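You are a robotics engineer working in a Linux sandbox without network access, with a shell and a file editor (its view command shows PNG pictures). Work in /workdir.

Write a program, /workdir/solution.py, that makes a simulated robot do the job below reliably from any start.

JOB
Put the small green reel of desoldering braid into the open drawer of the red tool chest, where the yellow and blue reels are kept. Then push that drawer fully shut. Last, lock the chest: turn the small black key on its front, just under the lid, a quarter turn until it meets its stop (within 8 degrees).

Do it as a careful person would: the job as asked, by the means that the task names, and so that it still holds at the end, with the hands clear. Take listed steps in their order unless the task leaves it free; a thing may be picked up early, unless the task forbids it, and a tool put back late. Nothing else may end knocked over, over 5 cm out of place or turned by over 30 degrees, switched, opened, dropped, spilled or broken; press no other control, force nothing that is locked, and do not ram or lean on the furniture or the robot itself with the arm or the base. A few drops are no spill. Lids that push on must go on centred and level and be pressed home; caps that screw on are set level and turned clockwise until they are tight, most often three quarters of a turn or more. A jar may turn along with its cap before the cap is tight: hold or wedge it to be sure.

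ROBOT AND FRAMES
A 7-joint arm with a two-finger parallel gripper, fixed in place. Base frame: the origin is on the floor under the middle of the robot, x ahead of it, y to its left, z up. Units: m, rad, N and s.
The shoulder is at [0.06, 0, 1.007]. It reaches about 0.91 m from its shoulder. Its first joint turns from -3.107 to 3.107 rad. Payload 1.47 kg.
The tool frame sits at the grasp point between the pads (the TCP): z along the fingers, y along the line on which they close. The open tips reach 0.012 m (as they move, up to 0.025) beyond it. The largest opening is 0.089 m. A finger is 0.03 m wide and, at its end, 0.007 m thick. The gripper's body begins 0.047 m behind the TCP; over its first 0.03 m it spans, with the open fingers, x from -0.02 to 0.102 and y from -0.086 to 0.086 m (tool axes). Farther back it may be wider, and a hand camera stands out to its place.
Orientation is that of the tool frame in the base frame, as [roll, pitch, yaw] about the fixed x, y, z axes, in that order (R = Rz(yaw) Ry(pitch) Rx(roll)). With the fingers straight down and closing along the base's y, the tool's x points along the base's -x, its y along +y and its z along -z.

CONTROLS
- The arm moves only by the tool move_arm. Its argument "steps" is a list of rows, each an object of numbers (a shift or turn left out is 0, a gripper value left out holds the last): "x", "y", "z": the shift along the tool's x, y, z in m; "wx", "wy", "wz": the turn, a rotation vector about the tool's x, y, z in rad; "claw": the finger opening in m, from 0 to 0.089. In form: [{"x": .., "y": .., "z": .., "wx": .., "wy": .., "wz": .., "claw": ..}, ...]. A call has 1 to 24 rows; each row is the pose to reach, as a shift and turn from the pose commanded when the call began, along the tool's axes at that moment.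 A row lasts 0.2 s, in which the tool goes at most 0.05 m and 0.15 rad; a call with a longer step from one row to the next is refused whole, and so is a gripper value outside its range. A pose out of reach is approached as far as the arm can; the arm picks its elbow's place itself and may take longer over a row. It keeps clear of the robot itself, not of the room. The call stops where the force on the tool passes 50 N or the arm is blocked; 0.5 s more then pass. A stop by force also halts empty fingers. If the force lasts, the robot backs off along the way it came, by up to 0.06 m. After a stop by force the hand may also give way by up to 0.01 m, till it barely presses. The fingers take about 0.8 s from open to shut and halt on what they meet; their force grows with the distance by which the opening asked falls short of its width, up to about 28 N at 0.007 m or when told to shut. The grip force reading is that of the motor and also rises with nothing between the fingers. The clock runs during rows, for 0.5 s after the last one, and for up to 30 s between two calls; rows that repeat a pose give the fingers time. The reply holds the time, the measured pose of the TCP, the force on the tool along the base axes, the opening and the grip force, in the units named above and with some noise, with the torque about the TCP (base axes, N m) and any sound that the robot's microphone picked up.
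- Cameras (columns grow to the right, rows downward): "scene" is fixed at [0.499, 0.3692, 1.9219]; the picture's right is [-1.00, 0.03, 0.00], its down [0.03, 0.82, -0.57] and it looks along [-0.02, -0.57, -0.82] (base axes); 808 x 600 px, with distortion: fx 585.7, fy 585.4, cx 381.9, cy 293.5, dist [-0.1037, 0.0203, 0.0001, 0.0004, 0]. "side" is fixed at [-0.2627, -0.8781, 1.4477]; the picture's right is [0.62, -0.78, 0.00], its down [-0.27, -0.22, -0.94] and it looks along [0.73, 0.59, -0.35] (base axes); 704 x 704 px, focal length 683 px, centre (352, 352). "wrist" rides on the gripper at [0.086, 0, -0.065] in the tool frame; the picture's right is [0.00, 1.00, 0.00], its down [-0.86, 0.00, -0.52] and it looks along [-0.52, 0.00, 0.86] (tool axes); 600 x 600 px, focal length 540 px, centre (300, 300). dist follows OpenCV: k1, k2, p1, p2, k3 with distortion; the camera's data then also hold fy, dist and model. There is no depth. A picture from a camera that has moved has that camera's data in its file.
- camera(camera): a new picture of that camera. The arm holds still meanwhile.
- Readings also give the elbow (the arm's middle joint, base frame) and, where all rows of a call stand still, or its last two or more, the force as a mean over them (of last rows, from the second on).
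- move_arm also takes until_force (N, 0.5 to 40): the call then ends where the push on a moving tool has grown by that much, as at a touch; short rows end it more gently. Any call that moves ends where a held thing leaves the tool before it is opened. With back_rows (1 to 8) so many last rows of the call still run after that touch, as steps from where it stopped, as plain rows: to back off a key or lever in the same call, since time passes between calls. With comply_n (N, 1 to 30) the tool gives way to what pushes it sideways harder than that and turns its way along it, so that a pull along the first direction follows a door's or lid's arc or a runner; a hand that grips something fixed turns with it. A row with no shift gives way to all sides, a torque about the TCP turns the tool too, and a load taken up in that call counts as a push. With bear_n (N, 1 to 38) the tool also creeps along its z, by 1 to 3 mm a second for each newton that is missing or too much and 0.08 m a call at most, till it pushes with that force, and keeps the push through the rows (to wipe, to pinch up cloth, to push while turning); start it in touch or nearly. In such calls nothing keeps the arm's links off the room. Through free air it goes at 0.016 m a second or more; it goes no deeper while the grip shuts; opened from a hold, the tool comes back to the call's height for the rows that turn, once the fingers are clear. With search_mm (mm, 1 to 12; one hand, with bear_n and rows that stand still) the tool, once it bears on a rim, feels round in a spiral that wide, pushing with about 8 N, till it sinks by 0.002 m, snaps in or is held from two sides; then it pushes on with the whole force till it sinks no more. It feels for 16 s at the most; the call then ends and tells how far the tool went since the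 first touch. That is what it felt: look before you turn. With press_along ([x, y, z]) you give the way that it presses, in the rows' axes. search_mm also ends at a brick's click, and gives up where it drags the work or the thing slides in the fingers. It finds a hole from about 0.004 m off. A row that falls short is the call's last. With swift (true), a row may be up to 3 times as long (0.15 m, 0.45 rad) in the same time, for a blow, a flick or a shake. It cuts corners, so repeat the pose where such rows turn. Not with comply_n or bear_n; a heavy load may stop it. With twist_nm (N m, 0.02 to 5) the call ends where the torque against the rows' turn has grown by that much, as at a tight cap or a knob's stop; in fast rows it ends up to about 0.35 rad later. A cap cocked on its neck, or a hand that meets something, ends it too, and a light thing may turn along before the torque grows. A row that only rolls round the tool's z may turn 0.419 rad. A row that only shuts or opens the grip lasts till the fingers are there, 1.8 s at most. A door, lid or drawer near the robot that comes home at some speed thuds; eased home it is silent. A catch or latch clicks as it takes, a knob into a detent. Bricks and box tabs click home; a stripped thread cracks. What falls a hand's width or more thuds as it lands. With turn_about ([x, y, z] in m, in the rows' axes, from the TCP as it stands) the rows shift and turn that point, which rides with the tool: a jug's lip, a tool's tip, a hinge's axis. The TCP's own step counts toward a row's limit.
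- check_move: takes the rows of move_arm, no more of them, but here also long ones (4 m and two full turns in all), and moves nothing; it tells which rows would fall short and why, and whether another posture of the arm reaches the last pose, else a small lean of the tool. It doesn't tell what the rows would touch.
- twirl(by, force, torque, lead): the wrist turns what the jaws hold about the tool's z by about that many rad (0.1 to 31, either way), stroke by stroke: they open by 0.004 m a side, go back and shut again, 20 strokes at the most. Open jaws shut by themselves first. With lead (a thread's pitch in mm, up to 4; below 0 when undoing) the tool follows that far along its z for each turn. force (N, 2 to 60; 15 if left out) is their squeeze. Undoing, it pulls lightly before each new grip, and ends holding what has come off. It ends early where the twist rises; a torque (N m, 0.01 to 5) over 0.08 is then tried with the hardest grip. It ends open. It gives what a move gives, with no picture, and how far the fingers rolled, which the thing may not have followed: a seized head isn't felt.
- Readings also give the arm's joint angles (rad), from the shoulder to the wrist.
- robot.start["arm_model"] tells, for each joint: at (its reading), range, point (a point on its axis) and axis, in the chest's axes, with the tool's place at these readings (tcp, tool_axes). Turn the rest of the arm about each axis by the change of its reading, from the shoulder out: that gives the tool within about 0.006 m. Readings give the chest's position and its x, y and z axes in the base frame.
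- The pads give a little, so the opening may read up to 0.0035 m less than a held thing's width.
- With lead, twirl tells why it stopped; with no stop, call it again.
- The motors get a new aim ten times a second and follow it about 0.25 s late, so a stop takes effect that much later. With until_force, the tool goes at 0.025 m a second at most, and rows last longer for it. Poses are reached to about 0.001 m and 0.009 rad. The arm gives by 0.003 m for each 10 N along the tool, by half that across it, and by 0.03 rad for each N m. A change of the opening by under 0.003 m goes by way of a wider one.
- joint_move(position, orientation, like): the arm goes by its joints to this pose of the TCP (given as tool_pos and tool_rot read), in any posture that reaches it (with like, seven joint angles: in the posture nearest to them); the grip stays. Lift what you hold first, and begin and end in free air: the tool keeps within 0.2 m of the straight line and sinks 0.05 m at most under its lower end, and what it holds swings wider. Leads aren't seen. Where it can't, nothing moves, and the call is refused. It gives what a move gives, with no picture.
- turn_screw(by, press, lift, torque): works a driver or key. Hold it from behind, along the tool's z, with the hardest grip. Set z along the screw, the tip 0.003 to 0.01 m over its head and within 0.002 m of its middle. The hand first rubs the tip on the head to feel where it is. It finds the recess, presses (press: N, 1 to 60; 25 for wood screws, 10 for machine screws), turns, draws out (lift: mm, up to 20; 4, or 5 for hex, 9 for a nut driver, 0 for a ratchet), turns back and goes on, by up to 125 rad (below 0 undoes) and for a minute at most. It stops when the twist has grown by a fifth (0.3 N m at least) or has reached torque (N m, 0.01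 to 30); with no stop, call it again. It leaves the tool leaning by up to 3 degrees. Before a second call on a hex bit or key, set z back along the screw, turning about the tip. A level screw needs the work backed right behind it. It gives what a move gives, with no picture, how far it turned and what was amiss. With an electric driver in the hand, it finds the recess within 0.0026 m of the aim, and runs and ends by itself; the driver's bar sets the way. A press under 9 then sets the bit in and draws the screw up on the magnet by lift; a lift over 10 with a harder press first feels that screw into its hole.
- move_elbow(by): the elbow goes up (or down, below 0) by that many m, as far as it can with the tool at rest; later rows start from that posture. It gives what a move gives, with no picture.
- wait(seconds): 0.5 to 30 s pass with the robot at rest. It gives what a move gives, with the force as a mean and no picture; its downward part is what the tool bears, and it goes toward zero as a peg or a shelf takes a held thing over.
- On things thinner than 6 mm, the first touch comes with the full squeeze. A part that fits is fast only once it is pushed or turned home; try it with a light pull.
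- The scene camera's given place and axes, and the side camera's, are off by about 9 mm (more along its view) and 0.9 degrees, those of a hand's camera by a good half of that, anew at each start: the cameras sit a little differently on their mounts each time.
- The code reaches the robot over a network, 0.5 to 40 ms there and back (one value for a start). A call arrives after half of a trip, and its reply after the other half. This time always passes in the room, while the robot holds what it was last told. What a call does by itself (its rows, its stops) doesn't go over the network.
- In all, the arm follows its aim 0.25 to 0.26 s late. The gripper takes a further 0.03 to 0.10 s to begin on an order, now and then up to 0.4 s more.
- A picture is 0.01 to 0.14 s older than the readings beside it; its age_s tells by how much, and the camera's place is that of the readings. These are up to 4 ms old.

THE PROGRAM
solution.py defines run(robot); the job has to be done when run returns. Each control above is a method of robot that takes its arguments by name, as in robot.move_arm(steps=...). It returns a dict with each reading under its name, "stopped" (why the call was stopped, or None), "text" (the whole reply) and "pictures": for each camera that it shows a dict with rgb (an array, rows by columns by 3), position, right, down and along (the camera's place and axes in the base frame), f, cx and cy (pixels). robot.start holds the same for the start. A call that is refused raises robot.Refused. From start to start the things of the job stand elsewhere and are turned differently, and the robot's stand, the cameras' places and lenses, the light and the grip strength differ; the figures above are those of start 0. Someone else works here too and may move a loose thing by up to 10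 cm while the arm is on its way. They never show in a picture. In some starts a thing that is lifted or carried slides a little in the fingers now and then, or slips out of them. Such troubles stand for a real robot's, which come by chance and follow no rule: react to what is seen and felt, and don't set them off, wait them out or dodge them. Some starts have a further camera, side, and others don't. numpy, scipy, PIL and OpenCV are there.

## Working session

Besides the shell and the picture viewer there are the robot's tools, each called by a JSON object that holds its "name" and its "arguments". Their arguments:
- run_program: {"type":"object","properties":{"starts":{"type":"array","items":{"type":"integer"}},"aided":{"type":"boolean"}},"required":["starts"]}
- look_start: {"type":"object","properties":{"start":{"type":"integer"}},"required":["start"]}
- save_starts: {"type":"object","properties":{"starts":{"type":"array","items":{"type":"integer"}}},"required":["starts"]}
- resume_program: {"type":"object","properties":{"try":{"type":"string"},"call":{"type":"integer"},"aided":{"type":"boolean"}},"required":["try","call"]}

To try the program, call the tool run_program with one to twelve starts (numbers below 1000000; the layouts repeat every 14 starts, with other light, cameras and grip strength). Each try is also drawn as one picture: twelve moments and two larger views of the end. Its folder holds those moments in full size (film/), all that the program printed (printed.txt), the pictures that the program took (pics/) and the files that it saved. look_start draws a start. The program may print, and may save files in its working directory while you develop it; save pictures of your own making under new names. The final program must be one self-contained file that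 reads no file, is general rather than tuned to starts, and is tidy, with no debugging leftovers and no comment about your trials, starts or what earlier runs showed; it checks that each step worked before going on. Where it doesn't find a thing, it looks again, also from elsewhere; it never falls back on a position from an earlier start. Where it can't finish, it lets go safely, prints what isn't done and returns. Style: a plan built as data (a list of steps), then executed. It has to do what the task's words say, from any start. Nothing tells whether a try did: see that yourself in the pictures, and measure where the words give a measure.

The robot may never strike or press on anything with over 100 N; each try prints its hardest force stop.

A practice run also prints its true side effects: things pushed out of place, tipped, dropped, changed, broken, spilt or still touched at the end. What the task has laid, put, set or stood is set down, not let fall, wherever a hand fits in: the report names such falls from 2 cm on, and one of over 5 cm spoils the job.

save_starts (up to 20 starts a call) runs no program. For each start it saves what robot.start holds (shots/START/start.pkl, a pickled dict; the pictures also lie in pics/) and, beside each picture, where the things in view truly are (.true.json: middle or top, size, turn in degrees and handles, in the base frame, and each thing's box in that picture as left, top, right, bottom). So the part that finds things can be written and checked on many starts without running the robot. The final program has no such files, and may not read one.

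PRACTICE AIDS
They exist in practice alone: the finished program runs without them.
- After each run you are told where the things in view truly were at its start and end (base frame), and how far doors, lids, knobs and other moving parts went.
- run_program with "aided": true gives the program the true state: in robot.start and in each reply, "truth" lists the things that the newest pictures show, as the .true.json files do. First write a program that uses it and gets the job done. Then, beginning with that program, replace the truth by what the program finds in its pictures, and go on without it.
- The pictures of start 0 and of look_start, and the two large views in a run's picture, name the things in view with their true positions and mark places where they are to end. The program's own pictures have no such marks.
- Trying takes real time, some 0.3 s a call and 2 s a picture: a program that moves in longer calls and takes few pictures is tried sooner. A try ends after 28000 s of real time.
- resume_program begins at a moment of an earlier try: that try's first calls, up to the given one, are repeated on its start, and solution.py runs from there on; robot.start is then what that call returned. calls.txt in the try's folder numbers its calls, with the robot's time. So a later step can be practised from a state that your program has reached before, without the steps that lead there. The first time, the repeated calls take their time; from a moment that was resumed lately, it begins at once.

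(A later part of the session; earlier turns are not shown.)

View /workdir/runs/043_start501/film.png

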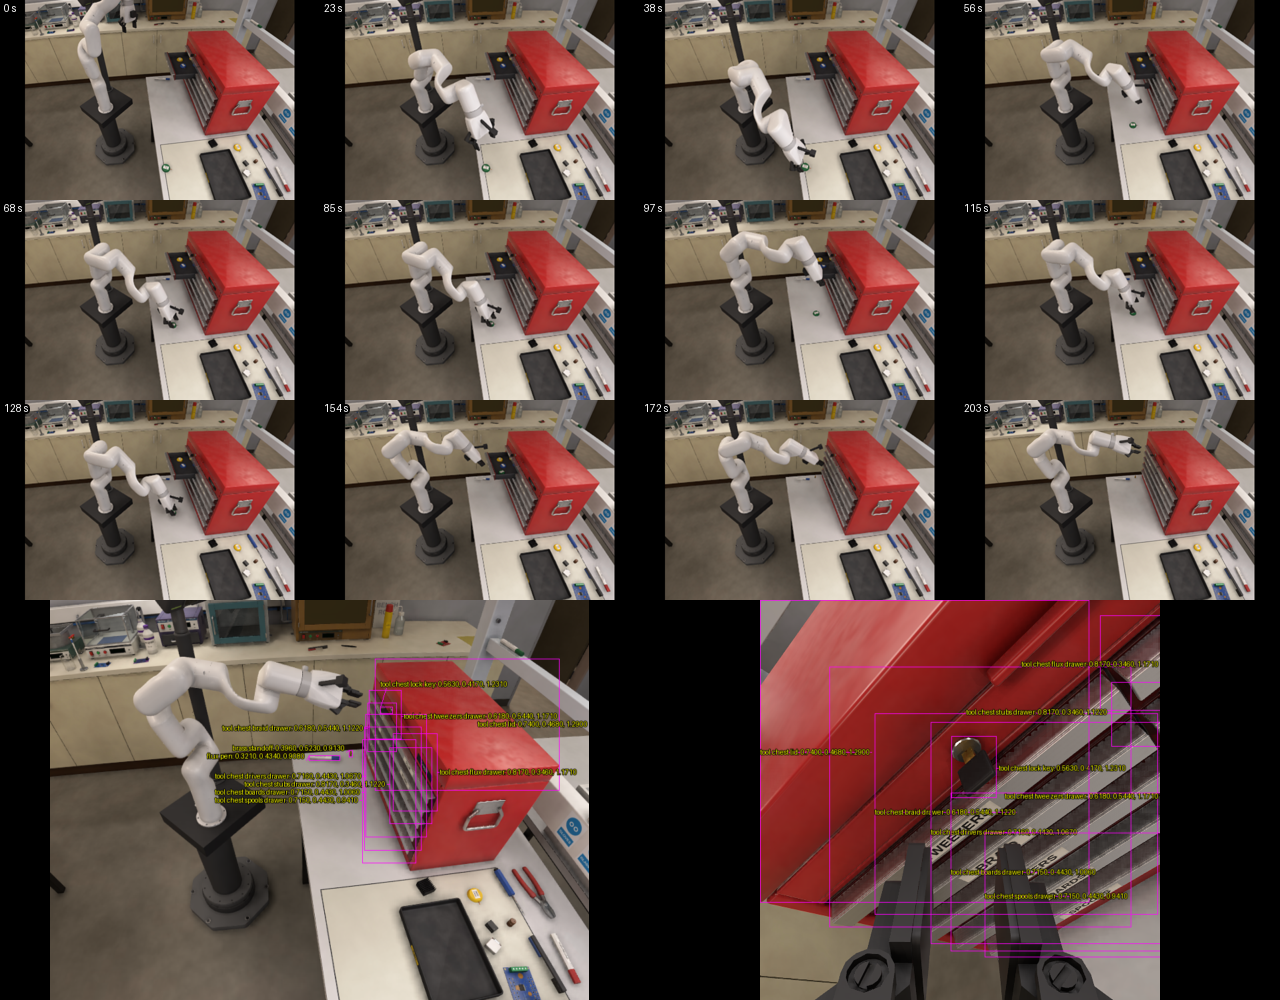

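{"name": "run_program", "arguments": {"starts": [512,513,514,515,516,517,518,519,520,521,522,523]}}

```text
start 512: the program ran to its end; ended at 111 s after 75 calls; force stops 0; side effects: none; picture: runs/044_start512/film.png
truly, at the start (base frame, m): desoldering braid middle [-0.01, -0.791, 0.905], turned -139.0 degrees; inside of the tool chest braid drawer top [0.564, -0.497, 1.114], turned -135.0 degrees; tool chest braid drawer middle [0.544, -0.477, 1.122], slid to 0.15 (shut 0.0, open 0.212); tool chest lock key middle [0.523, -0.527, 1.231], turned to 0.0 degrees (shut 0.0, open 90.0)
truly, at the end (base frame, m): desoldering braid middle [0.564, -0.602, 1.119], turned -104.0 degrees; tool chest braid drawer middle [0.65, -0.583, 1.122], slid to -0.0 (shut 0.0, open 0.212); tool chest lock key middle [0.523, -0.527, 1.231], turned to 90.0 degrees (shut 0.0, open 90.0); tool chest tweezers drawer middle [0.65, -0.583, 1.171], slid to 0.0 (shut 0.0, open 0.212); desoldering braid middle [0.637, -0.57, 1.119], turned -125.0 degrees; tool chest lid middle [0.574, -0.705, 1.29], turned to -0.0 degrees (shut 0.0, open 95.0); precision screwdriver middle [0.522, -0.653, 1.065], turned -134.0 degrees; desoldering braid middle [0.693, -0.51, 1.119], turned -141.0 degrees; tool chest drivers drawer middle [0.549, -0.68, 1.067], slid to 0.0 (shut 0.0, open 0.212); tool chest flux drawer middle [0.452, -0.782, 1.171], slid to 0.0 (shut 0.0, open 0.212); desoldering braid middle [0.707, -0.635, 1.119], turned -129.0 degrees; tool chest stubs drawer middle [0.452, -0.782, 1.122], slid to 0.0 (shut 0.0, open 0.212); tool chest boards drawer middle [0.549, -0.68, 1.006], slid to 0.0 (shut 0.0, open 0.212); flux pen middle [0.54, -0.286, 0.908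], turned -55.0 degrees; brass standoff middle [0.629, -0.36, 0.913], turned -135.0 degrees; tool chest spools drawer middle [0.548, -0.68, 0.941], slid to 0.0 (shut 0.0, open 0.212)
truly, parts that move: tool chest braid drawer slides from 0 (shut) to 212 (open) mm: 150 at the start, -0 to 150 on the way, -0 at the end; tool chest lock key turns from 0 (shut) to 90 (open) degrees: 0 at the start, 0 to 90 on the way, 90 at the end; tool chest tweezers drawer slides from 0 (shut) to 212 (open) mm: 0 at the start, 0 to 0 on the way, 0 at the end; tool chest lid turns from 0 (shut) to 95 (open) degrees: -0 at the start, -0 to -0 on the way, -0 at the end; tool chest drivers drawer slides from 0 (shut) to 212 (open) mm: 0 at the start, 0 to 0 on the way, 0 at the end; tool chest flux drawer slides from 0 (shut) to 212 (open) mm: 0 at the start, 0 to 0 on the way, 0 at the end; tool chest boards drawer slides from 0 (shut) to 212 (open) mm: 0 at the start, 0 to 0 on the way, 0 at the end; tool chest stubs drawer slides from 0 (shut) to 212 (open) mm: 0 at the start, 0 to 0 on the way, 0 at the end
The chest's lock is at [ 0.536 -0.538  1.231] m; its drawer is open by 0.150 m.
The green reel lies at [-0.01  -0.79   0.906] m, label up.
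The green reel lies in the drawer.
The drawer is shut.
The key stands at its stop, turned by 90 degrees.
Done: the reel is in the drawer, the drawer is shut and the chest is locked.

start 513: the program ran to its end; ended at 146 s after 111 calls; force stops 0; side effects: none; picture: runs/044_start513/film.png
truly, at the start (base frame, m): desoldering braid middle [0.02, -0.682, 0.905], turned 100.0 degrees; inside of the tool chest braid drawer top [0.529, -0.532, 1.114], turned -135.0 degrees; tool chest braid drawer middle [0.509, -0.512, 1.122], slid to 0.15 (shut 0.0, open 0.212); tool chest lock key middle [0.488, -0.563, 1.231], turned to 0.0 degrees (shut 0.0, open 90.0)
truly, at the end (base frame, m): desoldering braid middle [0.527, -0.638, 1.119], turned 141.0 degrees; tool chest braid drawer middle [0.615, -0.618, 1.122], slid to -0.0 (shut 0.0, open 0.212); tool chest lock key middle [0.488, -0.563, 1.231], turned to 90.0 degrees (shut 0.0, open 90.0); tool chest tweezers drawer middle [0.615, -0.618, 1.171], slid to 0.0 (shut 0.0, open 0.212); desoldering braid middle [0.602, -0.606, 1.119], turned -125.0 degrees; tool chest lid middle [0.538, -0.74, 1.29], turned to -0.0 degrees (shut 0.0, open 95.0); tweezers middle [0.629, -0.637, 1.168], turned -131.0 degrees; precision screwdriver middle [0.487, -0.688, 1.065], turned -134.0 degrees; desoldering braid middle [0.658, -0.545, 1.119], turned -141.0 degrees; tool chest drivers drawer middle [0.514, -0.716, 1.067], slid to 0.0 (shut 0.0, open 0.212); flux pen middle [0.414, -0.815, 1.171], turned -133.0 degrees; tool chest flux drawer middle [0.416, -0.817, 1.171], slid to 0.0 (shut 0.0, open 0.212); desoldering braid middle [0.671, -0.67, 1.119], turned -129.0 degrees; tool chest stubs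 drawer middle [0.416, -0.817, 1.122], slid to 0.0 (shut 0.0, open 0.212); tool chest boards drawer middle [0.513, -0.715, 1.006], slid to 0.0 (shut 0.0, open 0.212); desoldering braid middle [0.731, -0.611, 1.119], turned -136.0 degrees
truly, parts that move: tool chest braid drawer slides from 0 (shut) to 212 (open) mm: 150 at the start, -0 to 150 on the way, -0 at the end; tool chest lock key turns from 0 (shut) to 90 (open) degrees: 0 at the start, 0 to 90 on the way, 90 at the end; tool chest lid turns from 0 (shut) to 95 (open) degrees: -0 at the start, -0 to -0 on the way, -0 at the end; tool chest tweezers drawer slides from 0 (shut) to 212 (open) mm: 0 at the start, 0 to 0 on the way, 0 at the end; tool chest drivers drawer slides from 0 (shut) to 212 (open) mm: 0 at the start, 0 to 0 on the way, 0 at the end; tool chest flux drawer slides from 0 (shut) to 212 (open) mm: 0 at the start, 0 to 0 on the way, 0 at the end; tool chest boards drawer slides from 0 (shut) to 212 (open) mm: 0 at the start, 0 to 0 on the way, 0 at the end; tool chest stubs drawer slides from 0 (shut) to 212 (open) mm: 0 at the start, 0 to 0 on the way, 0 at the end
The chest's lock is at [ 0.498 -0.573  1.232] m; its drawer is open by 0.150 m.
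The green reel lies at [ 0.019 -0.681  0.906] m, label up.
Could not carry the reel to the drawer: the reel slipped out of the fingers.
The green reel lies at [ 0.074 -0.652  0.906] m, label up.
Could not pick up the reel: the reel slipped out of the fingers.
The green reel lies at [ 0.073 -0.651  0.906] m, label up.
The green reel lies in the drawer.
The drawer is shut.
The key stands at its stop, turned by 90 degrees.
Done: the reel is in the drawer, the drawer is shut and the chest is locked.

start 514: the program ran to its end; ended at 152 s after 111 calls; force stops 0; side effects: none; picture: runs/044_start514/film.png
truly, at the start (base frame, m): desoldering braid middle [0.436, -0.619, 0.905], turned -95.0 degrees; inside of the tool chest braid drawer top [0.65, -0.003, 1.114], turned -90.0 degrees; tool chest braid drawer middle [0.622, -0.003, 1.122], slid to 0.15 (shut 0.0, open 0.212); tool chest lock key middle [0.643, -0.053, 1.231], turned to 0.0 degrees (shut 0.0, open 90.0); desoldering braid middle [0.601, 0.079, 1.119], turned -96.0 degrees; desoldering braid middle [0.604, -0.003, 1.119], turned -80.0 degrees; desoldering braid middle [0.699, 0.084, 1.119], turned -91.0 degrees
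truly, at the end (base frame, m): desoldering braid middle [0.72, -0.067, 1.119], turned -16.0 degrees; tool chest braid drawer middle [0.772, -0.003, 1.122], slid to -0.0 (shut 0.0, open 0.212); tool chest lock key middle [0.643, -0.053, 1.231], turned to 90.0 degrees (shut 0.0, open 90.0); tweezers middle [0.75, 0.002, 1.168], turned -91.0 degrees; tool chest tweezers drawer middle [0.772, -0.003, 1.171], slid to 0.0 (shut 0.0, open 0.212); desoldering braid middle [0.754, -0.003, 1.119], turned -80.0 degrees; tool chest lid middle [0.804, -0.143, 1.29], turned to -0.0 degrees (shut 0.0, open 95.0); precision screwdriver middle [0.731, -0.142, 1.065], turned -89.0 degrees; desoldering braid middle [0.75, 0.079, 1.119], turned -96.0 degrees; tool chest drivers drawer middle [0.769, -0.143, 1.067], slid to 0.0 (shut 0.0, open 0.212); tool chest flux drawer middle [0.772, -0.284, 1.171], slid to 0.0 (shut 0.0, open 0.212); desoldering braid middle [0.849, 0.0, 1.119], turned -84.0 degrees; tool chest stubs drawer middle [0.772, -0.284, 1.122], slid to 0.0 (shut 0.0, open 0.212); tool chest boards drawer middle [0.769, -0.143, 1.006], slid to 0.0 (shut 0.0, open 0.212); desoldering braid middle [0.849, 0.084, 1.119], turned -91.0 degrees; flux pen middle [0.484, 0.129, 0.908], turned -10.0 degrees
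truly, parts that move: tool chest braid drawer slides from 0 (shut) to 212 (open) mm: 150 at the start, -0 to 150 on the way, -0 at the end; tool chest lock key turns from 0 (shut) to 90 (open) degrees: 0 at the start, 0 to 90 on the way, 90 at the end; tool chest lid turns from 0 (shut) to 95 (open) degrees: -0 at the start, -0 to -0 on the way, -0 at the end; tool chest tweezers drawer slides from 0 (shut) to 212 (open) mm: 0 at the start, 0 to 0 on the way, 0 at the end; tool chest drivers drawer slides from 0 (shut) to 212 (open) mm: 0 at the start, 0 to 0 on the way, 0 at the end; tool chest flux drawer slides from 0 (shut) to 212 (open) mm: 0 at the start, 0 to 0 on the way, 0 at the end; tool chest stubs drawer slides from 0 (shut) to 212 (open) mm: 0 at the start, 0 to 0 on the way, 0 at the end; tool chest boards drawer slides from 0 (shut) to 212 (open) mm: 0 at the start, 0 to 0 on the way, 0 at the end
The chest's lock is at [ 0.658 -0.052  1.232] m; its drawer is open by 0.150 m.
The green reel lies at [ 0.434 -0.619  0.906] m, label up.
Could not carry the reel to the drawer: the reel slipped out of the fingers.
The green reel lies at [ 0.5   -0.304  0.906] m, label up.
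Could not pick up the reel: the reel has gone from under the hand.
The green reel lies at [ 0.573 -0.265  0.906] m, label up.
The green reel lies in the drawer.
The drawer is shut.
The key stands at its stop, turned by 90 degrees.
Done: the reel is in the drawer, the drawer is shut and the chest is locked.

start 515: the program ran to its end; ended at 110 s after 75 calls; force stops 0; side effects: none; picture: runs/044_start515/film.png
truly, at the start (base frame, m): desoldering braid middle [0.776, -0.157, 0.905], turned 22.0 degrees; inside of the tool chest braid drawer top [0.532, 0.458, 1.114], turned -45.0 degrees; tool chest braid drawer middle [0.512, 0.438, 1.122], slid to 0.15 (shut 0.0, open 0.212); tool chest lock key middle [0.563, 0.417, 1.231], turned to 0.0 degrees (shut 0.0, open 90.0); desoldering braid middle [0.439, 0.481, 1.119], turned -51.0 degrees
truly, at the end (base frame, m): desoldering braid middle [0.637, 0.457, 1.119], turned 34.0 degrees; tool chest braid drawer middle [0.618, 0.544, 1.122], slid to -0.0 (shut 0.0, open 0.212); tool chest lock key middle [0.563, 0.417, 1.231], turned to 90.0 degrees (shut 0.0, open 90.0); tool chest tweezers drawer middle [0.618, 0.544, 1.171], slid to 0.0 (shut 0.0, open 0.212); desoldering braid middle [0.606, 0.531, 1.119], turned -35.0 degrees; tool chest lid middle [0.74, 0.468, 1.29], turned to -0.0 degrees (shut 0.0, open 95.0); desoldering braid middle [0.545, 0.587, 1.119], turned -51.0 degrees; flux pen middle [0.775, 0.301, 1.171], turned -40.0 degrees; tool chest drivers drawer middle [0.716, 0.443, 1.067], slid to 0.0 (shut 0.0, open 0.212); tool chest flux drawer middle [0.817, 0.346, 1.171], slid to 0.0 (shut 0.0, open 0.212); desoldering braid middle [0.67, 0.601, 1.119],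 turned -39.0 degrees; tool chest stubs drawer middle [0.817, 0.346, 1.122], slid to 0.0 (shut 0.0, open 0.212); tool chest boards drawer middle [0.715, 0.443, 1.006], slid to 0.0 (shut 0.0, open 0.212); desoldering braid middle [0.611, 0.66, 1.119], turned -46.0 degrees; flux pen middle [0.321, 0.434, 0.908], turned 35.0 degrees; brass standoff middle [0.396, 0.523, 0.913], turned -45.0 degrees
truly, parts that move: tool chest braid drawer slides from 0 (shut) to 212 (open) mm: 150 at the start, -0 to 150 on the way, -0 at the end; tool chest lock key turns from 0 (shut) to 90 (open) degrees: 0 at the start, 0 to 90 on the way, 90 at the end; tool chest tweezers drawer slides from 0 (shut) to 212 (open) mm: 0 at the start, 0 to 0 on the way, 0 at the end; tool chest lid turns from 0 (shut) to 95 (open) degrees: -0 at the start, -0 to -0 on the way, -0 at the end; tool chest drivers drawer slides from 0 (shut) to 212 (open) mm: 0 at the start, 0 to 0 on the way, 0 at the end; tool chest flux drawer slides from 0 (shut) to 212 (open) mm: 0 at the start, 0 to 0 on the way, 0 at the end; tool chest stubs drawer slides from 0 (shut) to 212 (open) mm: 0 at the start, 0 to 0 on the way, 0 at the end; tool chest boards drawer slides from 0 (shut) to 212 (open) mm: 0 at the start, 0 to 0 on the way, 0 at the end
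The chest's lock is at [0.574 0.429 1.232] m; its drawer is open by 0.150 m.
The green reel lies at [ 0.775 -0.156  0.906] m, label up.
The green reel lies in the drawer.
The drawer is shut.
The key stands at its stop, turned by 90 degrees.
Done: the reel is in the drawer, the drawer is shut and the chest is locked.

start 516: the program ran to its end; ended at 110 s after 75 calls; force stops 0; side effects: none; picture: runs/044_start516/film.png
truly, at the start (base frame, m): desoldering braid middle [0.733, -0.245, 0.905], turned -55.0 degrees; inside of the tool chest braid drawer top [0.462, 0.388, 1.114], turned -45.0 degrees; tool chest braid drawer middle [0.441, 0.367, 1.122], slid to 0.15 (shut 0.0, open 0.212); tool chest lock key middle [0.492, 0.347, 1.231], turned to 0.0 degrees (shut 0.0, open 90.0); desoldering braid middle [0.429, 0.355, 1.119], turned -35.0 degrees
truly, at the end (base frame, m): desoldering braid middle [0.566, 0.386, 1.119], turned -21.0 degrees; tool chest braid drawer middle [0.547, 0.474, 1.122], slid to -0.0 (shut 0.0, open 0.212); tool chest lock key middle [0.492, 0.347, 1.231], turned to 90.0 degrees (shut 0.0, open 90.0); tool chest tweezers drawer middle [0.547, 0.474, 1.171], slid to 0.0 (shut 0.0, open 0.212); desoldering braid middle [0.535, 0.461, 1.119], turned -35.0 degrees; tool chest lid middle [0.669, 0.397, 1.29], turned to -0.0 degrees (shut 0.0, open 95.0); precision screwdriver middle [0.617, 0.346, 1.065], turned -44.0 degrees; desoldering braid middle [0.474, 0.516, 1.119], turned -51.0 degrees; tool chest drivers drawer middle [0.645, 0.372, 1.067], slid to 0.0 (shut 0.0, open 0.212); flux pen middle [0.744, 0.273, 1.171], turned -43.0 degrees; tool chest flux drawer middle [0.746, 0.275, 1.171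], slid to 0.0 (shut 0.0, open 0.212); desoldering braid middle [0.6, 0.53, 1.119], turned -39.0 degrees; tool chest stubs drawer middle [0.746, 0.275, 1.122], slid to 0.0 (shut 0.0, open 0.212); tool chest boards drawer middle [0.645, 0.372, 1.006], slid to 0.0 (shut 0.0, open 0.212); desoldering braid middle [0.54, 0.589, 1.119], turned -46.0 degrees; flux pen middle [0.251, 0.363, 0.908], turned 35.0 degrees
truly, parts that move: tool chest braid drawer slides from 0 (shut) to 212 (open) mm: 150 at the start, -0 to 150 on the way, -0 at the end; tool chest lock key turns from 0 (shut) to 90 (open) degrees: 0 at the start, 0 to 90 on the way, 90 at the end; tool chest tweezers drawer slides from 0 (shut) to 212 (open) mm: 0 at the start, 0 to 0 on the way, 0 at the end; tool chest lid turns from 0 (shut) to 95 (open) degrees: -0 at the start, -0 to -0 on the way, -0 at the end; tool chest drivers drawer slides from 0 (shut) to 212 (open) mm: 0 at the start, 0 to 0 on the way, 0 at the end; tool chest flux drawer slides from 0 (shut) to 212 (open) mm: 0 at the start, 0 to 0 on the way, 0 at the end; tool chest stubs drawer slides from 0 (shut) to 212 (open) mm: 0 at the start, 0 to 0 on the way, 0 at the end; tool chest boards drawer slides from 0 (shut) to 212 (open) mm: 0 at the start, 0 to 0 on the way, 0 at the end
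The chest's lock is at [0.503 0.358 1.231] m; its drawer is open by 0.150 m.
The green reel lies at [ 0.733 -0.245  0.905] m, label up.
The green reel lies in the drawer.
The drawer is shut.
The key stands at its stop, turned by 90 degrees.
Done: the reel is in the drawer, the drawer is shut and the chest is locked.

start 517: the program ran to its end; ended at 133 s after 97 calls; force stops 0; side effects: none; picture: runs/044_start517/film.png
truly, at the start (base frame, m): desoldering braid middle [0.563, -0.527, 0.905], turned -145.0 degrees; inside of the tool chest braid drawer top [0.651, 0.047, 1.114], turned -90.0 degrees; tool chest braid drawer middle [0.622, 0.047, 1.122], slid to 0.15 (shut 0.0, open 0.212); tool chest lock key middle [0.643, -0.003, 1.231], turned to 0.0 degrees (shut 0.0, open 90.0); desoldering braid middle [0.604, 0.047, 1.119], turned -80.0 degrees; desoldering braid middle [0.601, 0.129, 1.119], turned -96.0 degrees
truly, at the end (base frame, m): desoldering braid middle [0.725, -0.027, 1.119], turned -110.0 degrees; inside of the tool chest braid drawer top [0.801, 0.047, 1.114], turned -90.0 degrees; tool chest braid drawer middle [0.772, 0.047, 1.122], slid to -0.0 (shut 0.0, open 0.212); tool chest lock key middle [0.643, -0.003, 1.231], turned to 90.0 degrees (shut 0.0, open 90.0); tool chest tweezers drawer middle [0.772, 0.047, 1.171], slid to 0.0 (shut 0.0, open 0.212); desoldering braid middle [0.754, 0.047, 1.119], turned -80.0 degrees; heat tape roll middle [0.81, -0.018, 1.224], turned -83.0 degrees; tool chest lid middle [0.804, -0.093, 1.29], turned to -0.0 degrees (shut 0.0, open 95.0); desoldering braid middle [0.75, 0.129, 1.119], turned -96.0 degrees; tool chest drivers drawer middle [0.769, -0.093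, 1.067], slid to 0.0 (shut 0.0, open 0.212); tweezers middle [0.855, 0.047, 1.168], turned -90.0 degrees; tool chest flux drawer middle [0.772, -0.234, 1.171], slid to 0.0 (shut 0.0, open 0.212); desoldering braid middle [0.849, 0.05, 1.119], turned -84.0 degrees; tool chest stubs drawer middle [0.772, -0.234, 1.122], slid to 0.0 (shut 0.0, open 0.212); tool chest boards drawer middle [0.769, -0.093, 1.006], slid to 0.0 (shut 0.0, open 0.212); desoldering braid middle [0.849, 0.134, 1.119], turned -91.0 degrees
truly, parts that move: tool chest braid drawer slides from 0 (shut) to 212 (open) mm: 150 at the start, -0 to 150 on the way, -0 at the end; tool chest lock key turns from 0 (shut) to 90 (open) degrees: 0 at the start, 0 to 90 on the way, 90 at the end; tool chest lid turns from 0 (shut) to 95 (open) degrees: -0 at the start, -0 to -0 on the way, -0 at the end; tool chest tweezers drawer slides from 0 (shut) to 212 (open) mm: 0 at the start, 0 to 0 on the way, 0 at the end; tool chest flux drawer slides from 0 (shut) to 212 (open) mm: 0 at the start, 0 to 0 on the way, 0 at the end; tool chest drivers drawer slides from 0 (shut) to 212 (open) mm: 0 at the start, 0 to 0 on the way, 0 at the end; tool chest boards drawer slides from 0 (shut) to 212 (open) mm: 0 at the start, 0 to 0 on the way, 0 at the end; tool chest stubs drawer slides from 0 (shut) to 212 (open) mm: 0 at the start, 0 to 0 on the way, 0 at the end
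The chest's lock is at [ 0.658 -0.003  1.231] m; its drawer is open by 0.149 m.
The green reel lies at [ 0.563 -0.527  0.906] m, label up.
Could not carry the reel to the drawer: the reel slipped out of the fingers.
The green reel lies at [ 0.548 -0.482  0.906] m, label up.
The green reel lies in the drawer.
The drawer is shut.
The key stands at its stop, turned by 90 degrees.
Done: the reel is in the drawer, the drawer is shut and the chest is locked.

start 518: the program ran to its end; ended at 129 s after 91 calls; force stops 0; side effects: none; picture: runs/044_start518/film.png
truly, at the start (base frame, m): desoldering braid middle [0.393, -0.708, 0.905], turned -6.0 degrees; inside of the tool chest braid drawer top [0.651, 0.047, 1.114], turned -90.0 degrees; tool chest braid drawer middle [0.622, 0.047, 1.122], slid to 0.15 (shut 0.0, open 0.212); tool chest lock key middle [0.643, -0.003, 1.231], turned to 0.0 degrees (shut 0.0, open 90.0)
truly, at the end (base frame, m): desoldering braid middle [0.727, -0.027, 1.119], turned 30.0 degrees; tool chest braid drawer middle [0.772, 0.047, 1.122], slid to -0.0 (shut 0.0, open 0.212); tool chest lock key middle [0.643, -0.003, 1.231], turned to 90.0 degrees (shut 0.0, open 90.0); tool chest tweezers drawer middle [0.772, 0.047, 1.171], slid to 0.0 (shut 0.0, open 0.212); desoldering braid middle [0.754, 0.047, 1.119], turned -80.0 degrees; tool chest lid middle [0.804, -0.093, 1.29], turned to -0.0 degrees (shut 0.0, open 95.0); desoldering braid middle [0.75, 0.129, 1.119], turned -96.0 degrees; tool chest drivers drawer middle [0.769, -0.093, 1.067], slid to 0.0 (shut 0.0, open 0.212); tool chest flux drawer middle [0.772, -0.234, 1.171], slid to 0.0 (shut 0.0, open 0.212); desoldering braid middle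 [0.849, 0.05, 1.119], turned -84.0 degrees; tool chest stubs drawer middle [0.772, -0.234, 1.122], slid to 0.0 (shut 0.0, open 0.212); tool chest boards drawer middle [0.769, -0.093, 1.006], slid to 0.0 (shut 0.0, open 0.212); flux pen middle [0.484, 0.179, 0.908], turned -10.0 degrees; tool chest spools drawer middle [0.768, -0.093, 0.941], slid to 0.0 (shut 0.0, open 0.212)
truly, parts that move: tool chest braid drawer slides from 0 (shut) to 212 (open) mm: 150 at the start, -0 to 150 on the way, -0 at the end; tool chest lock key turns from 0 (shut) to 90 (open) degrees: 0 at the start, 0 to 90 on the way, 90 at the end; tool chest lid turns from 0 (shut) to 95 (open) degrees: -0 at the start, -0 to -0 on the way, -0 at the end; tool chest tweezers drawer slides from 0 (shut) to 212 (open) mm: 0 at the start, 0 to 0 on the way, 0 at the end; tool chest drivers drawer slides from 0 (shut) to 212 (open) mm: 0 at the start, 0 to 0 on the way, 0 at the end; tool chest flux drawer slides from 0 (shut) to 212 (open) mm: 0 at the start, 0 to 0 on the way, 0 at the end; tool chest stubs drawer slides from 0 (shut) to 212 (open) mm: 0 at the start, 0 to 0 on the way, 0 at the end; tool chest boards drawer slides from 0 (shut) to 212 (open) mm: 0 at the start, 0 to 0 on the way, 0 at the end
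The chest's lock is at [ 0.66  -0.003  1.231] m; its drawer is open by 0.151 m.
The green reel lies at [ 0.393 -0.706  0.906] m, label up.
Could not pick up the reel: the reel slipped out of the fingers.
The green reel lies at [ 0.406 -0.723  0.906] m, label up.
The green reel lies in the drawer.
The drawer is shut.
The key stands at its stop, turned by 90 degrees.
Done: the reel is in the drawer, the drawer is shut and the chest is locked.

start 519: the program ran to its end; ended at 194 s after 168 calls; force stops 0; side effects: none; picture: runs/044_start519/film.png
truly, at the start (base frame, m): desoldering braid middle [0.474, -0.674, 0.905], turned -8.0 degrees; inside of the tool chest braid drawer top [0.701, 0.047, 1.114], turned -90.0 degrees; tool chest braid drawer middle [0.672, 0.047, 1.122], slid to 0.15 (shut 0.0, open 0.212); tool chest lock key middle [0.693, -0.003, 1.231], turned to 0.0 degrees (shut 0.0, open 90.0)
truly, at the end (base frame, m): desoldering braid middle [0.774, -0.027, 1.119], turned 74.0 degrees; inside of the tool chest braid drawer top [0.851, 0.047, 1.114], turned -90.0 degrees; tool chest braid drawer middle [0.822, 0.047, 1.122], slid to -0.0 (shut 0.0, open 0.212); tool chest lock key middle [0.693, -0.003, 1.231], turned to 90.0 degrees (shut 0.0, open 90.0); tool chest tweezers drawer middle [0.822, 0.047, 1.171], slid to 0.0 (shut 0.0, open 0.212); desoldering braid middle [0.804, 0.047, 1.119], turned -80.0 degrees; tool chest lid middle [0.854, -0.093, 1.29], turned to -0.0 degrees (shut 0.0, open 95.0); precision screwdriver middle [0.781, -0.092, 1.065], turned -89.0 degrees; tool chest drivers drawer middle [0.819, -0.093, 1.067], slid to 0.0 (shut 0.0, open 0.212); tool chest flux drawer middle [0.822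, -0.234, 1.171], slid to 0.0 (shut 0.0, open 0.212); desoldering braid middle [0.899, 0.051, 1.119], turned -84.0 degrees; tool chest stubs drawer middle [0.822, -0.234, 1.122], slid to 0.0 (shut 0.0, open 0.212); tool chest boards drawer middle [0.819, -0.093, 1.006], slid to 0.0 (shut 0.0, open 0.212); flux pen middle [0.883, -0.243, 1.171], turned -94.0 degrees; flux pen middle [0.534, 0.179, 0.908], turned -10.0 degrees; brass standoff middle [0.65, 0.19, 0.913], turned -90.0 degrees
truly, parts that move: tool chest braid drawer slides from 0 (shut) to 212 (open) mm: 150 at the start, -0 to 150 on the way, -0 at the end; tool chest lock key turns from 0 (shut) to 90 (open) degrees: 0 at the start, 0 to 90 on the way, 90 at the end; tool chest lid turns from 0 (shut) to 95 (open) degrees: -0 at the start, -0 to -0 on the way, -0 at the end; tool chest tweezers drawer slides from 0 (shut) to 212 (open) mm: 0 at the start, 0 to 0 on the way, 0 at the end; tool chest flux drawer slides from 0 (shut) to 212 (open) mm: 0 at the start, 0 to 0 on the way, 0 at the end; tool chest drivers drawer slides from 0 (shut) to 212 (open) mm: 0 at the start, 0 to 0 on the way, 0 at the end; tool chest boards drawer slides from 0 (shut) to 212 (open) mm: 0 at the start, 0 to 0 on the way, 0 at the end; tool chest stubs drawer slides from 0 (shut) to 212 (open) mm: 0 at the start, 0 to 0 on the way, 0 at the end
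The chest's lock is at [ 0.709 -0.002  1.231] m; its drawer is open by 0.150 m.
The green reel lies at [ 0.474 -0.672  0.906] m, label up.
Could not carry the reel to the drawer: the reel slipped out of the fingers.
The green reel lies at [ 0.52  -0.408  0.906] m, label up.
Could not pick up the reel: the reel has moved.
The green reel lies at [ 0.514 -0.481  0.906] m, label up.
Could not carry the reel to the drawer: the reel slipped out of the fingers.
The green reel lies at [ 0.509 -0.391  0.906] m, label up.
Could not carry the reel to the drawer: the reel slipped out of the fingers.
The green reel lies at [ 0.526 -0.31   0.906] m, label up.
Could not pick up the reel: the reel slipped out of the fingers.
The green reel lies at [ 0.508 -0.301  0.906] m, label up.
The green reel lies in the drawer.
The drawer is shut.
The key stands at its stop, turned by 90 degrees.
Done: the reel is in the drawer, the drawer is shut and the chest is locked.

start 520: the program ran to its end; ended at 107 s after 75 calls; force stops 0; side effects: none; picture: runs/044_start520/film.png
truly, at the start (base frame, m): desoldering braid middle [0.677, 0.025, 0.905], turned -27.0 degrees; inside of the tool chest braid drawer top [0.462, 0.458, 1.114], turned -45.0 degrees; tool chest braid drawer middle [0.441, 0.438, 1.122], slid to 0.15 (shut 0.0, open 0.212); tool chest lock key middle [0.492, 0.417, 1.231], turned to 0.0 degrees (shut 0.0, open 90.0); desoldering braid middle [0.368, 0.481, 1.119], turned -51.0 degrees; desoldering braid middle [0.429, 0.425, 1.119], turned -35.0 degrees
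truly, at the end (base frame, m): desoldering braid middle [0.566, 0.457, 1.119], turned 1.0 degrees; tool chest braid drawer middle [0.547, 0.544, 1.122], slid to -0.0 (shut 0.0, open 0.212); tool chest lock key middle [0.492, 0.417, 1.231], turned to 90.0 degrees (shut 0.0, open 90.0); tool chest tweezers drawer middle [0.547, 0.544, 1.171], slid to 0.0 (shut 0.0, open 0.212); desoldering braid middle [0.535, 0.531, 1.119], turned -35.0 degrees; tool chest lid middle [0.669, 0.468, 1.29], turned to -0.0 degrees (shut 0.0, open 95.0); desoldering braid middle [0.474, 0.587, 1.119], turned -51.0 degrees; flux pen middle [0.705, 0.301, 1.171], turned -40.0 degrees; tool chest drivers drawer middle [0.645, 0.443, 1.067], slid to 0.0 (shut 0.0, open 0.212); tool chest flux drawer middle [0.746, 0.346, 1.171], slid to 0.0 (shut 0.0, open 0.212); desoldering braid middle [0.6, 0.601, 1.119], turned -39.0 degrees; tool chest stubs drawer middle [0.746, 0.346, 1.122], slid to 0.0 (shut 0.0, open 0.212); tool chest boards drawer middle [0.645, 0.443, 1.006], slid to 0.0 (shut 0.0, open 0.212); desoldering braid middle [0.54, 0.66, 1.119], turned -46.0 degrees; flux pen middle [0.251, 0.434, 0.908], turned 35.0 degrees; brass standoff middle [0.325, 0.523, 0.913], turned -45.0 degrees
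truly, parts that move: tool chest braid drawer slides from 0 (shut) to 212 (open) mm: 150 at the start, -0 to 150 on the way, -0 at the end; tool chest lock key turns from 0 (shut) to 90 (open) degrees: 0 at the start, 0 to 90 on the way, 90 at the end; tool chest lid turns from 0 (shut) to 95 (open) degrees: -0 at the start, -0 to -0 on the way, -0 at the end; tool chest tweezers drawer slides from 0 (shut) to 212 (open) mm: 0 at the start, 0 to 0 on the way, 0 at the end; tool chest drivers drawer slides from 0 (shut) to 212 (open) mm: 0 at the start, 0 to 0 on the way, 0 at the end; tool chest flux drawer slides from 0 (shut) to 212 (open) mm: 0 at the start, 0 to 0 on the way, 0 at the end; tool chest stubs drawer slides from 0 (shut) to 212 (open) mm: 0 at the start, 0 to 0 on the way, 0 at the end; tool chest boards drawer slides from 0 (shut) to 212 (open) mm: 0 at the start, 0 to 0 on the way, 0 at the end
The chest's lock is at [0.503 0.429 1.231] m; its drawer is open by 0.151 m.
The green reel lies at [0.675 0.024 0.906] m, label up.
The green reel lies in the drawer.
The drawer is shut.
The key stands at its stop, turned by 90 degrees.
Done: the reel is in the drawer, the drawer is shut and the chest is locked.

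start 521: the program ran to its end; ended at 120 s after 86 calls; force stops 0; side effects: none; picture: runs/044_start521/film.png
truly, at the start (base frame, m): desoldering braid middle [-0.001, -0.752, 0.905], turned -60.0 degrees; inside of the tool chest braid drawer top [0.529, -0.462, 1.114], turned -135.0 degrees; tool chest braid drawer middle [0.509, -0.441, 1.122], slid to 0.15 (shut 0.0, open 0.212); tool chest lock key middle [0.488, -0.492, 1.231], turned to 0.0 degrees (shut 0.0, open 90.0)
truly, at the end (base frame, m): desoldering braid middle [0.527, -0.568, 1.119], turned -18.0 degrees; tool chest braid drawer middle [0.615, -0.547, 1.122], slid to -0.0 (shut 0.0, open 0.212); tool chest lock key middle [0.488, -0.492, 1.231], turned to 90.0 degrees (shut 0.0, open 90.0); tool chest tweezers drawer middle [0.615, -0.547, 1.171], slid to 0.0 (shut 0.0, open 0.212); desoldering braid middle [0.602, -0.535, 1.119], turned -125.0 degrees; tool chest lid middle [0.538, -0.669, 1.29], turned to -0.0 degrees (shut 0.0, open 95.0); precision screwdriver middle [0.487, -0.617, 1.065], turned -134.0 degrees; desoldering braid middle [0.658, -0.474, 1.119], turned -141.0 degrees; tool chest drivers drawer middle [0.514, -0.645, 1.067], slid to 0.0 (shut 0.0, open 0.212); flux pen middle [0.414, -0.744, 1.171], turned -133.0 degrees; tool chest flux drawer middle [0.416, -0.746, 1.171], slid to 0.0 (shut 0.0, open 0.212); desoldering braid middle [0.671, -0.6, 1.119], turned -129.0 degrees; tool chest stubs drawer middle [0.416, -0.746, 1.122], slid to 0.0 (shut 0.0, open 0.212); tool chest boards drawer middle [0.513, -0.645, 1.006], slid to 0.0 (shut 0.0, open 0.212); flux pen middle [0.504, -0.251, 0.908], turned -55.0 degrees; brass standoff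 middle [0.594, -0.325, 0.913], turned -135.0 degrees
truly, parts that move: tool chest braid drawer slides from 0 (shut) to 212 (open) mm: 150 at the start, -0 to 150 on the way, -0 at the end; tool chest lock key turns from 0 (shut) to 90 (open) degrees: 0 at the start, 0 to 90 on the way, 90 at the end; tool chest lid turns from 0 (shut) to 95 (open) degrees: -0 at the start, -0 to -0 on the way, -0 at the end; tool chest tweezers drawer slides from 0 (shut) to 212 (open) mm: 0 at the start, 0 to 0 on the way, 0 at the end; tool chest flux drawer slides from 0 (shut) to 212 (open) mm: 0 at the start, 0 to 0 on the way, 0 at the end; tool chest drivers drawer slides from 0 (shut) to 212 (open) mm: 0 at the start, 0 to 0 on the way, 0 at the end; tool chest stubs drawer slides from 0 (shut) to 212 (open) mm: 0 at the start, 0 to 0 on the way, 0 at the end; tool chest boards drawer slides from 0 (shut) to 212 (open) mm: 0 at the start, 0 to 0 on the way, 0 at the end
The chest's lock is at [ 0.499 -0.504  1.232] m; its drawer is open by 0.150 m.
The green reel lies at [-0.002 -0.752  0.906] m, label up.
Could not pick up the reel: the reel has moved.
The green reel lies at [-0.056 -0.766  0.906] m, label up.
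The green reel lies in the drawer.
The drawer is shut.
The key stands at its stop, turned by 90 degrees.
Done: the reel is in the drawer, the drawer is shut and the chest is locked.

start 522: the program ran to its end; ended at 111 s after 81 calls; force stops 0; side effects: none; picture: runs/044_start522/film.png
truly, at the start (base frame, m): desoldering braid middle [0.808, -0.198, 0.905], turned 75.0 degrees; inside of the tool chest braid drawer top [0.462, 0.529, 1.114], turned -45.0 degrees; tool chest braid drawer middle [0.441, 0.509, 1.122], slid to 0.15 (shut 0.0, open 0.212); tool chest lock key middle [0.492, 0.488, 1.231], turned to 0.0 degrees (shut 0.0, open 90.0); desoldering braid middle [0.429, 0.496, 1.119], turned -35.0 degrees; desoldering braid middle [0.368, 0.552, 1.119], turned -51.0 degrees
truly, at the end (base frame, m): desoldering braid middle [0.567, 0.528, 1.119], turned 90.0 degrees; tool chest braid drawer middle [0.547, 0.615, 1.122], slid to -0.0 (shut 0.0, open 0.212); tool chest lock key middle [0.492, 0.488, 1.231], turned to 90.0 degrees (shut 0.0, open 90.0); tool chest tweezers drawer middle [0.547, 0.615, 1.171], slid to 0.0 (shut 0.0, open 0.212); desoldering braid middle [0.535, 0.602, 1.119], turned -35.0 degrees; tool chest lid middle [0.669, 0.538, 1.29], turned to -0.0 degrees (shut 0.0, open 95.0); precision screwdriver middle [0.617, 0.487, 1.065], turned -44.0 degrees; desoldering braid middle [0.474, 0.658, 1.119], turned -51.0 degrees; tool chest drivers drawer middle [0.645, 0.514, 1.067], slid to 0.0 (shut 0.0, open 0.212); tool chest flux drawer middle [0.746, 0.416, 1.171], slid to 0.0 (shut 0.0, open 0.212); tool chest stubs drawer middle [0.746, 0.416, 1.122], slid to 0.0 (shut 0.0, open 0.212);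 tool chest boards drawer middle [0.645, 0.514, 1.006], slid to 0.0 (shut 0.0, open 0.212); flux pen middle [0.251, 0.504, 0.908], turned 35.0 degrees; tool chest spools drawer middle [0.644, 0.513, 0.941], slid to 0.0 (shut 0.0, open 0.212)
truly, parts that move: tool chest braid drawer slides from 0 (shut) to 212 (open) mm: 150 at the start, -0 to 150 on the way, -0 at the end; tool chest lock key turns from 0 (shut) to 90 (open) degrees: 0 at the start, 0 to 90 on the way, 90 at the end; tool chest tweezers drawer slides from 0 (shut) to 212 (open) mm: 0 at the start, 0 to 0 on the way, 0 at the end; tool chest lid turns from 0 (shut) to 95 (open) degrees: -0 at the start, -0 to -0 on the way, -0 at the end; tool chest drivers drawer slides from 0 (shut) to 212 (open) mm: 0 at the start, 0 to 0 on the way, 0 at the end; tool chest flux drawer slides from 0 (shut) to 212 (open) mm: 0 at the start, 0 to 0 on the way, 0 at the end; tool chest boards drawer slides from 0 (shut) to 212 (open) mm: 0 at the start, 0 to 0 on the way, 0 at the end; tool chest stubs drawer slides from 0 (shut) to 212 (open) mm: 0 at the start, 0 to 0 on the way, 0 at the end
The chest's lock is at [0.503 0.501 1.232] m; its drawer is open by 0.150 m.
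The green reel lies at [ 0.809 -0.197  0.906] m, label up.
The green reel lies in the drawer.
The drawer is shut.
The key stands at its stop, turned by 90 degrees.
Done: the reel is in the drawer, the drawer is shut and the chest is locked.

start 523: the program ran to its end; ended at 110 s after 80 calls; force stops 0; side effects: none; picture: runs/044_start523/film.png
truly, at the start (base frame, m): desoldering braid middle [0.089, -0.809, 0.905], turned -156.0 degrees; inside of the tool chest braid drawer top [0.564, -0.497, 1.114], turned -135.0 degrees; tool chest braid drawer middle [0.544, -0.477, 1.122], slid to 0.15 (shut 0.0, open 0.212); tool chest lock key middle [0.523, -0.527, 1.231], turned to 0.0 degrees (shut 0.0, open 90.0)
truly, at the end (base frame, m): desoldering braid middle [0.563, -0.602, 1.119], turned -129.0 degrees; tool chest braid drawer middle [0.65, -0.583, 1.122], slid to -0.0 (shut 0.0, open 0.212); tool chest lock key middle [0.523, -0.527, 1.231], turned to 90.0 degrees (shut 0.0, open 90.0); tool chest tweezers drawer middle [0.65, -0.583, 1.171], slid to 0.0 (shut 0.0, open 0.212); desoldering braid middle [0.637, -0.57, 1.119], turned -125.0 degrees; tool chest lid middle [0.574, -0.705, 1.29], turned to -0.0 degrees (shut 0.0, open 95.0); precision screwdriver middle [0.522, -0.653, 1.065], turned -134.0 degrees; desoldering braid middle [0.693, -0.51, 1.119], turned -141.0 degrees; flux pen middle [0.406, -0.74, 1.171], turned -130.0 degrees; tool chest drivers drawer middle [0.549, -0.68, 1.067], slid to 0.0 (shut 0.0, open 0.212); tool chest flux drawer middle [0.452, -0.782, 1.171], slid to 0.0 (shut 0.0, open 0.212); desoldering braid middle [0.707, -0.635, 1.119], turned -129.0 degrees; tool chest stubs drawer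 middle [0.452, -0.782, 1.122], slid to 0.0 (shut 0.0, open 0.212); tool chest boards drawer middle [0.549, -0.68, 1.006], slid to 0.0 (shut 0.0, open 0.212); desoldering braid middle [0.766, -0.576, 1.119], turned -136.0 degrees; flux pen middle [0.54, -0.286, 0.908], turned -55.0 degrees
truly, parts that move: tool chest braid drawer slides from 0 (shut) to 212 (open) mm: 150 at the start, -0 to 150 on the way, -0 at the end; tool chest lock key turns from 0 (shut) to 90 (open) degrees: 0 at the start, 0 to 90 on the way, 90 at the end; tool chest lid turns from 0 (shut) to 95 (open) degrees: -0 at the start, -0 to -0 on the way, -0 at the end; tool chest tweezers drawer slides from 0 (shut) to 212 (open) mm: 0 at the start, 0 to 0 on the way, 0 at the end; tool chest drivers drawer slides from 0 (shut) to 212 (open) mm: 0 at the start, 0 to 0 on the way, 0 at the end; tool chest flux drawer slides from 0 (shut) to 212 (open) mm: 0 at the start, 0 to 0 on the way, 0 at the end; tool chest boards drawer slides from 0 (shut) to 212 (open) mm: 0 at the start, 0 to 0 on the way, 0 at the end; tool chest stubs drawer slides from 0 (shut) to 212 (open) mm: 0 at the start, 0 to 0 on the way, 0 at the end
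The chest's lock is at [ 0.535 -0.54   1.231] m; its drawer is open by 0.150 m.
The green reel lies at [ 0.089 -0.808  0.906] m, label up.
The green reel lies in the drawer.
The drawer is shut.
The key stands at its stop, turned by 90 degrees.
Done: the reel is in the drawer, the drawer is shut and the chest is locked.
```

```bash
cd /workdir && for d in runs/043_* runs/044_*; do s=$(grep -c "slipped out" $d/printed.txt); m=$(grep -c -E "has moved|has gone" $d/printed.txt); o=$(grep "Could not" $d/printed.txt | grep -v -E "slipped out|has moved|has gone" | tr '\n' ';'); echo "$d slips=$s moved=$m $o"; done; echo; cat runs/043_*/printed.txt runs/044_*/printed.txt | grep -c "slipped out"; ls runs/043_start501; sed -n 38,75p runs/043_start501/calls.txt | cut -c1-220
```

```text
runs/043_start500 slips=3 moved=0 
runs/043_start501 slips=5 moved=0 Could not find the green reel: the arm fell short.;
runs/043_start502 slips=0 moved=0 
runs/043_start503 slips=0 moved=0 
runs/043_start504 slips=0 moved=1 
runs/043_start505 slips=0 moved=1 
runs/043_start506 slips=0 moved=0 
runs/043_start507 slips=1 moved=1 Could not carry the reel to the drawer: the drawer has no room for the reel as it is held.;
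runs/043_start508 slips=1 moved=0 
runs/043_start509 slips=0 moved=0 
runs/043_start510 slips=0 moved=0 
runs/043_start511 slips=1 moved=1 
runs/044_start512 slips=0 moved=0 
runs/044_start513 slips=2 moved=0 
runs/044_start514 slips=1 moved=1 
runs/044_start515 slips=0 moved=0 
runs/044_start516 slips=0 moved=0 
runs/044_start517 slips=1 moved=0 
runs/044_start518 slips=1 moved=0 
runs/044_start519 slips=4 moved=1 
runs/044_start520 slips=0 moved=0 
runs/044_start521 slips=0 moved=1 
runs/044_start522 slips=0 moved=0 
runs/044_start523 slips=0 moved=0 

20
calls.txt
film
film.png
pics
printed.txt
solution.py
38 41.2 s check_move
39 43.1 s move_arm
40 43.1 s camera
41 44.7 s move_arm
42 44.7 s camera
43 49.0 s move_arm
44 50.1 s move_arm
45 51.5 s move_arm
46 52.8 s move_arm
47 53.1 s check_move
48 53.1 s check_move
49 56.2 s move_arm
50 58.5 s move_arm
51 58.6 s check_move
52 60.3 s move_arm
53 61.0 s move_arm
54 61.0 s check_move
55 62.1 s move_arm
56 62.1 s camera
57 62.2 s check_move
58 63.7 s move_arm
59 63.7 s camera
60 64.9 s move_arm
61 64.9 s check_move
62 64.9 s check_move
63 66.6 s move_arm
64 66.7 s camera
65 68.2 s move_arm
66 68.2 s camera
67 72.7 s move_arm
68 73.8 s move_arm
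69 75.5 s move_arm
70 77.6 s move_arm
71 79.1 s move_arm
72 79.1 s check_move
73 80.8 s move_arm
74 80.9 s camera
75 82.0 s move_arm
```

```bash
cd /workdir && cat build.sh; ls src; cat src/9_upturn.py
```

```text
#!/bin/bash
cd /workdir; cat src/1_head.py src/2_vision.py src/3_hand.py src/4_job.py > solution.py; cp solution.py lib.py; python3 -c "import lib"
if [ "$1" = debug ]; then cat src/9_debug.py >> solution.py; fi
1_head.py
2_vision.py
3_hand.py
4_job.py
9_closings.py
9_debug.py
9_flip_exp.py
9_force.py
9_force_drop.py
9_force_key.py
9_jm.py
9_reach.py
9_resume200.py
9_resume204.py
9_scatter.py
9_upturn.py
9_upturn_drawer.py

_out = open("scatter.txt", "w")
_print = print
def print(*a, file=None, flush=True):
    _print(*a, file=file or _out, flush=True)

_turn = Job.turn_reel_over
_lies = [3]
def _needless(self):
    if self.label_up and _lies[0]:
        _lies[0] -= 1
        print("HARNESS: turning it upside down")
        return False
    return self.reel_needs_no_turning()
def _turning(self):
    _turn(self)
    require(not _lies[0], "HARNESS again")
PLAN = PLAN[:8]
PLAN[3] = PLAN[3]._replace(action=_turning, needless_if=_needless, tries=30)
```

```bash
cd /workdir && cat src/9_debug.py; cat src/9_reach.py; ls runs/043_start501/film runs/043_start501/pics | head -60
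```

```text
_plain_run = run


class _Logged:
    def __init__(self, robot):
        self._robot, self.start, self.Refused = robot, robot.start, robot.Refused
        self._log = open("log.txt", "w")
        self._n = 0

    def __getattr__(self, name):
        method = getattr(self._robot, name)

        def call(**arguments):
            import inspect
            self._n += 1
            who = [f.function for f in inspect.stack()[1:7] if f.function not in ("run", "_plain_run", "<genexpr>")]
            reply = method(**arguments)
            short = {k: (len(v) if k == "steps" else v) for k, v in arguments.items()}
            if name in ("camera", "check_move"):
                print(self._n, name, short, "<".join(who[:4]), reply.get("would fall short", "") if name == "check_move" else "", file=self._log, flush=True)
            else:
                print(self._n, name, short, "<".join(who[:4]), {k: reply.get(k) for k in ("clock", "tool_pos", "wrist_force", "grip_width", "grasp_force", "heard", "stopped", "fell short", "joint angles") if reply.get(k) is not None}, file=self._log, flush=True)
            if name == "move_arm" and "short" in reply["text"]:
                print("   TEXT", reply["text"][reply["text"].find("short") - 60:][:300], file=self._log, flush=True)
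            return reply
        return call


def run(robot):
    _plain_run(_Logged(robot))

def run(robot):
    job = Job(robot); hand = job.hand
    print("pose", np.round(hand.pose.position, 3), "joints", hand.reading["joint angles"])
    hand.unlock_elbow()
    print("pose", np.round(hand.pose.position, 3), "joints", hand.reading["joint angles"], hand.reading["text"][:300])
    foot = np.array([0.474, -0.674, 0.9005])
    for tilt, swing in ((30, 0), (46, 0), (60, 0)):
        yaw = bearing(foot) + np.radians(swing)
        grasp = grip_pose(foot, yaw, tilt)
        low = shifted(grasp, HOVER_HEIGHT * UP)
        high = drawn_back(low, HOVER_BACK)
        beyond = shifted(low, 0.015 * heading(bearing(foot)))
        text = robot.check_move(steps=hand.rows([high, beyond, grasp]))["text"]
        print(tilt, swing, text[:200].replace("\n", " | "))
runs/043_start501/film:
00_0s.png
01_23s.png
02_38s.png
03_56s.png
04_68s.png
05_85s.png
06_97s.png
07_115s.png
08_128s.png
09_154s.png
10_172s.png
11_203s.png

runs/043_start501/pics:
000_scene.json
000_scene.png
000_side.json
000_side.png
000_wrist.json
000_wrist.png
005_wrist.json
005_wrist.png
008_wrist.json
008_wrist.png
011_wrist.json
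011_wrist.png
015_wrist.json
015_wrist.png
018_wrist.json
018_wrist.png
023_wrist.json
023_wrist.png
028_wrist.json
028_wrist.png
030_wrist.json
030_wrist.png
040_wrist.json
040_wrist.png
046_wrist.json
046_wrist.png
048_wrist.json
048_wrist.png
065_wrist.json
065_wrist.png
068_wrist.json
068_wrist.png
073_wrist.json
073_wrist.png
076_wrist.json
076_wrist.png
086_wrist.json
086_wrist.png
091_wrist.json
091_wrist.png
094_wrist.json
094_wrist.png
107_wrist.json
107_wrist.png
113_wrist.json
```

```bash
cd /workdir && ./build.sh debug && tail -3 solution.py
```

```text
def run(robot):
    _plain_run(_Logged(robot))
```

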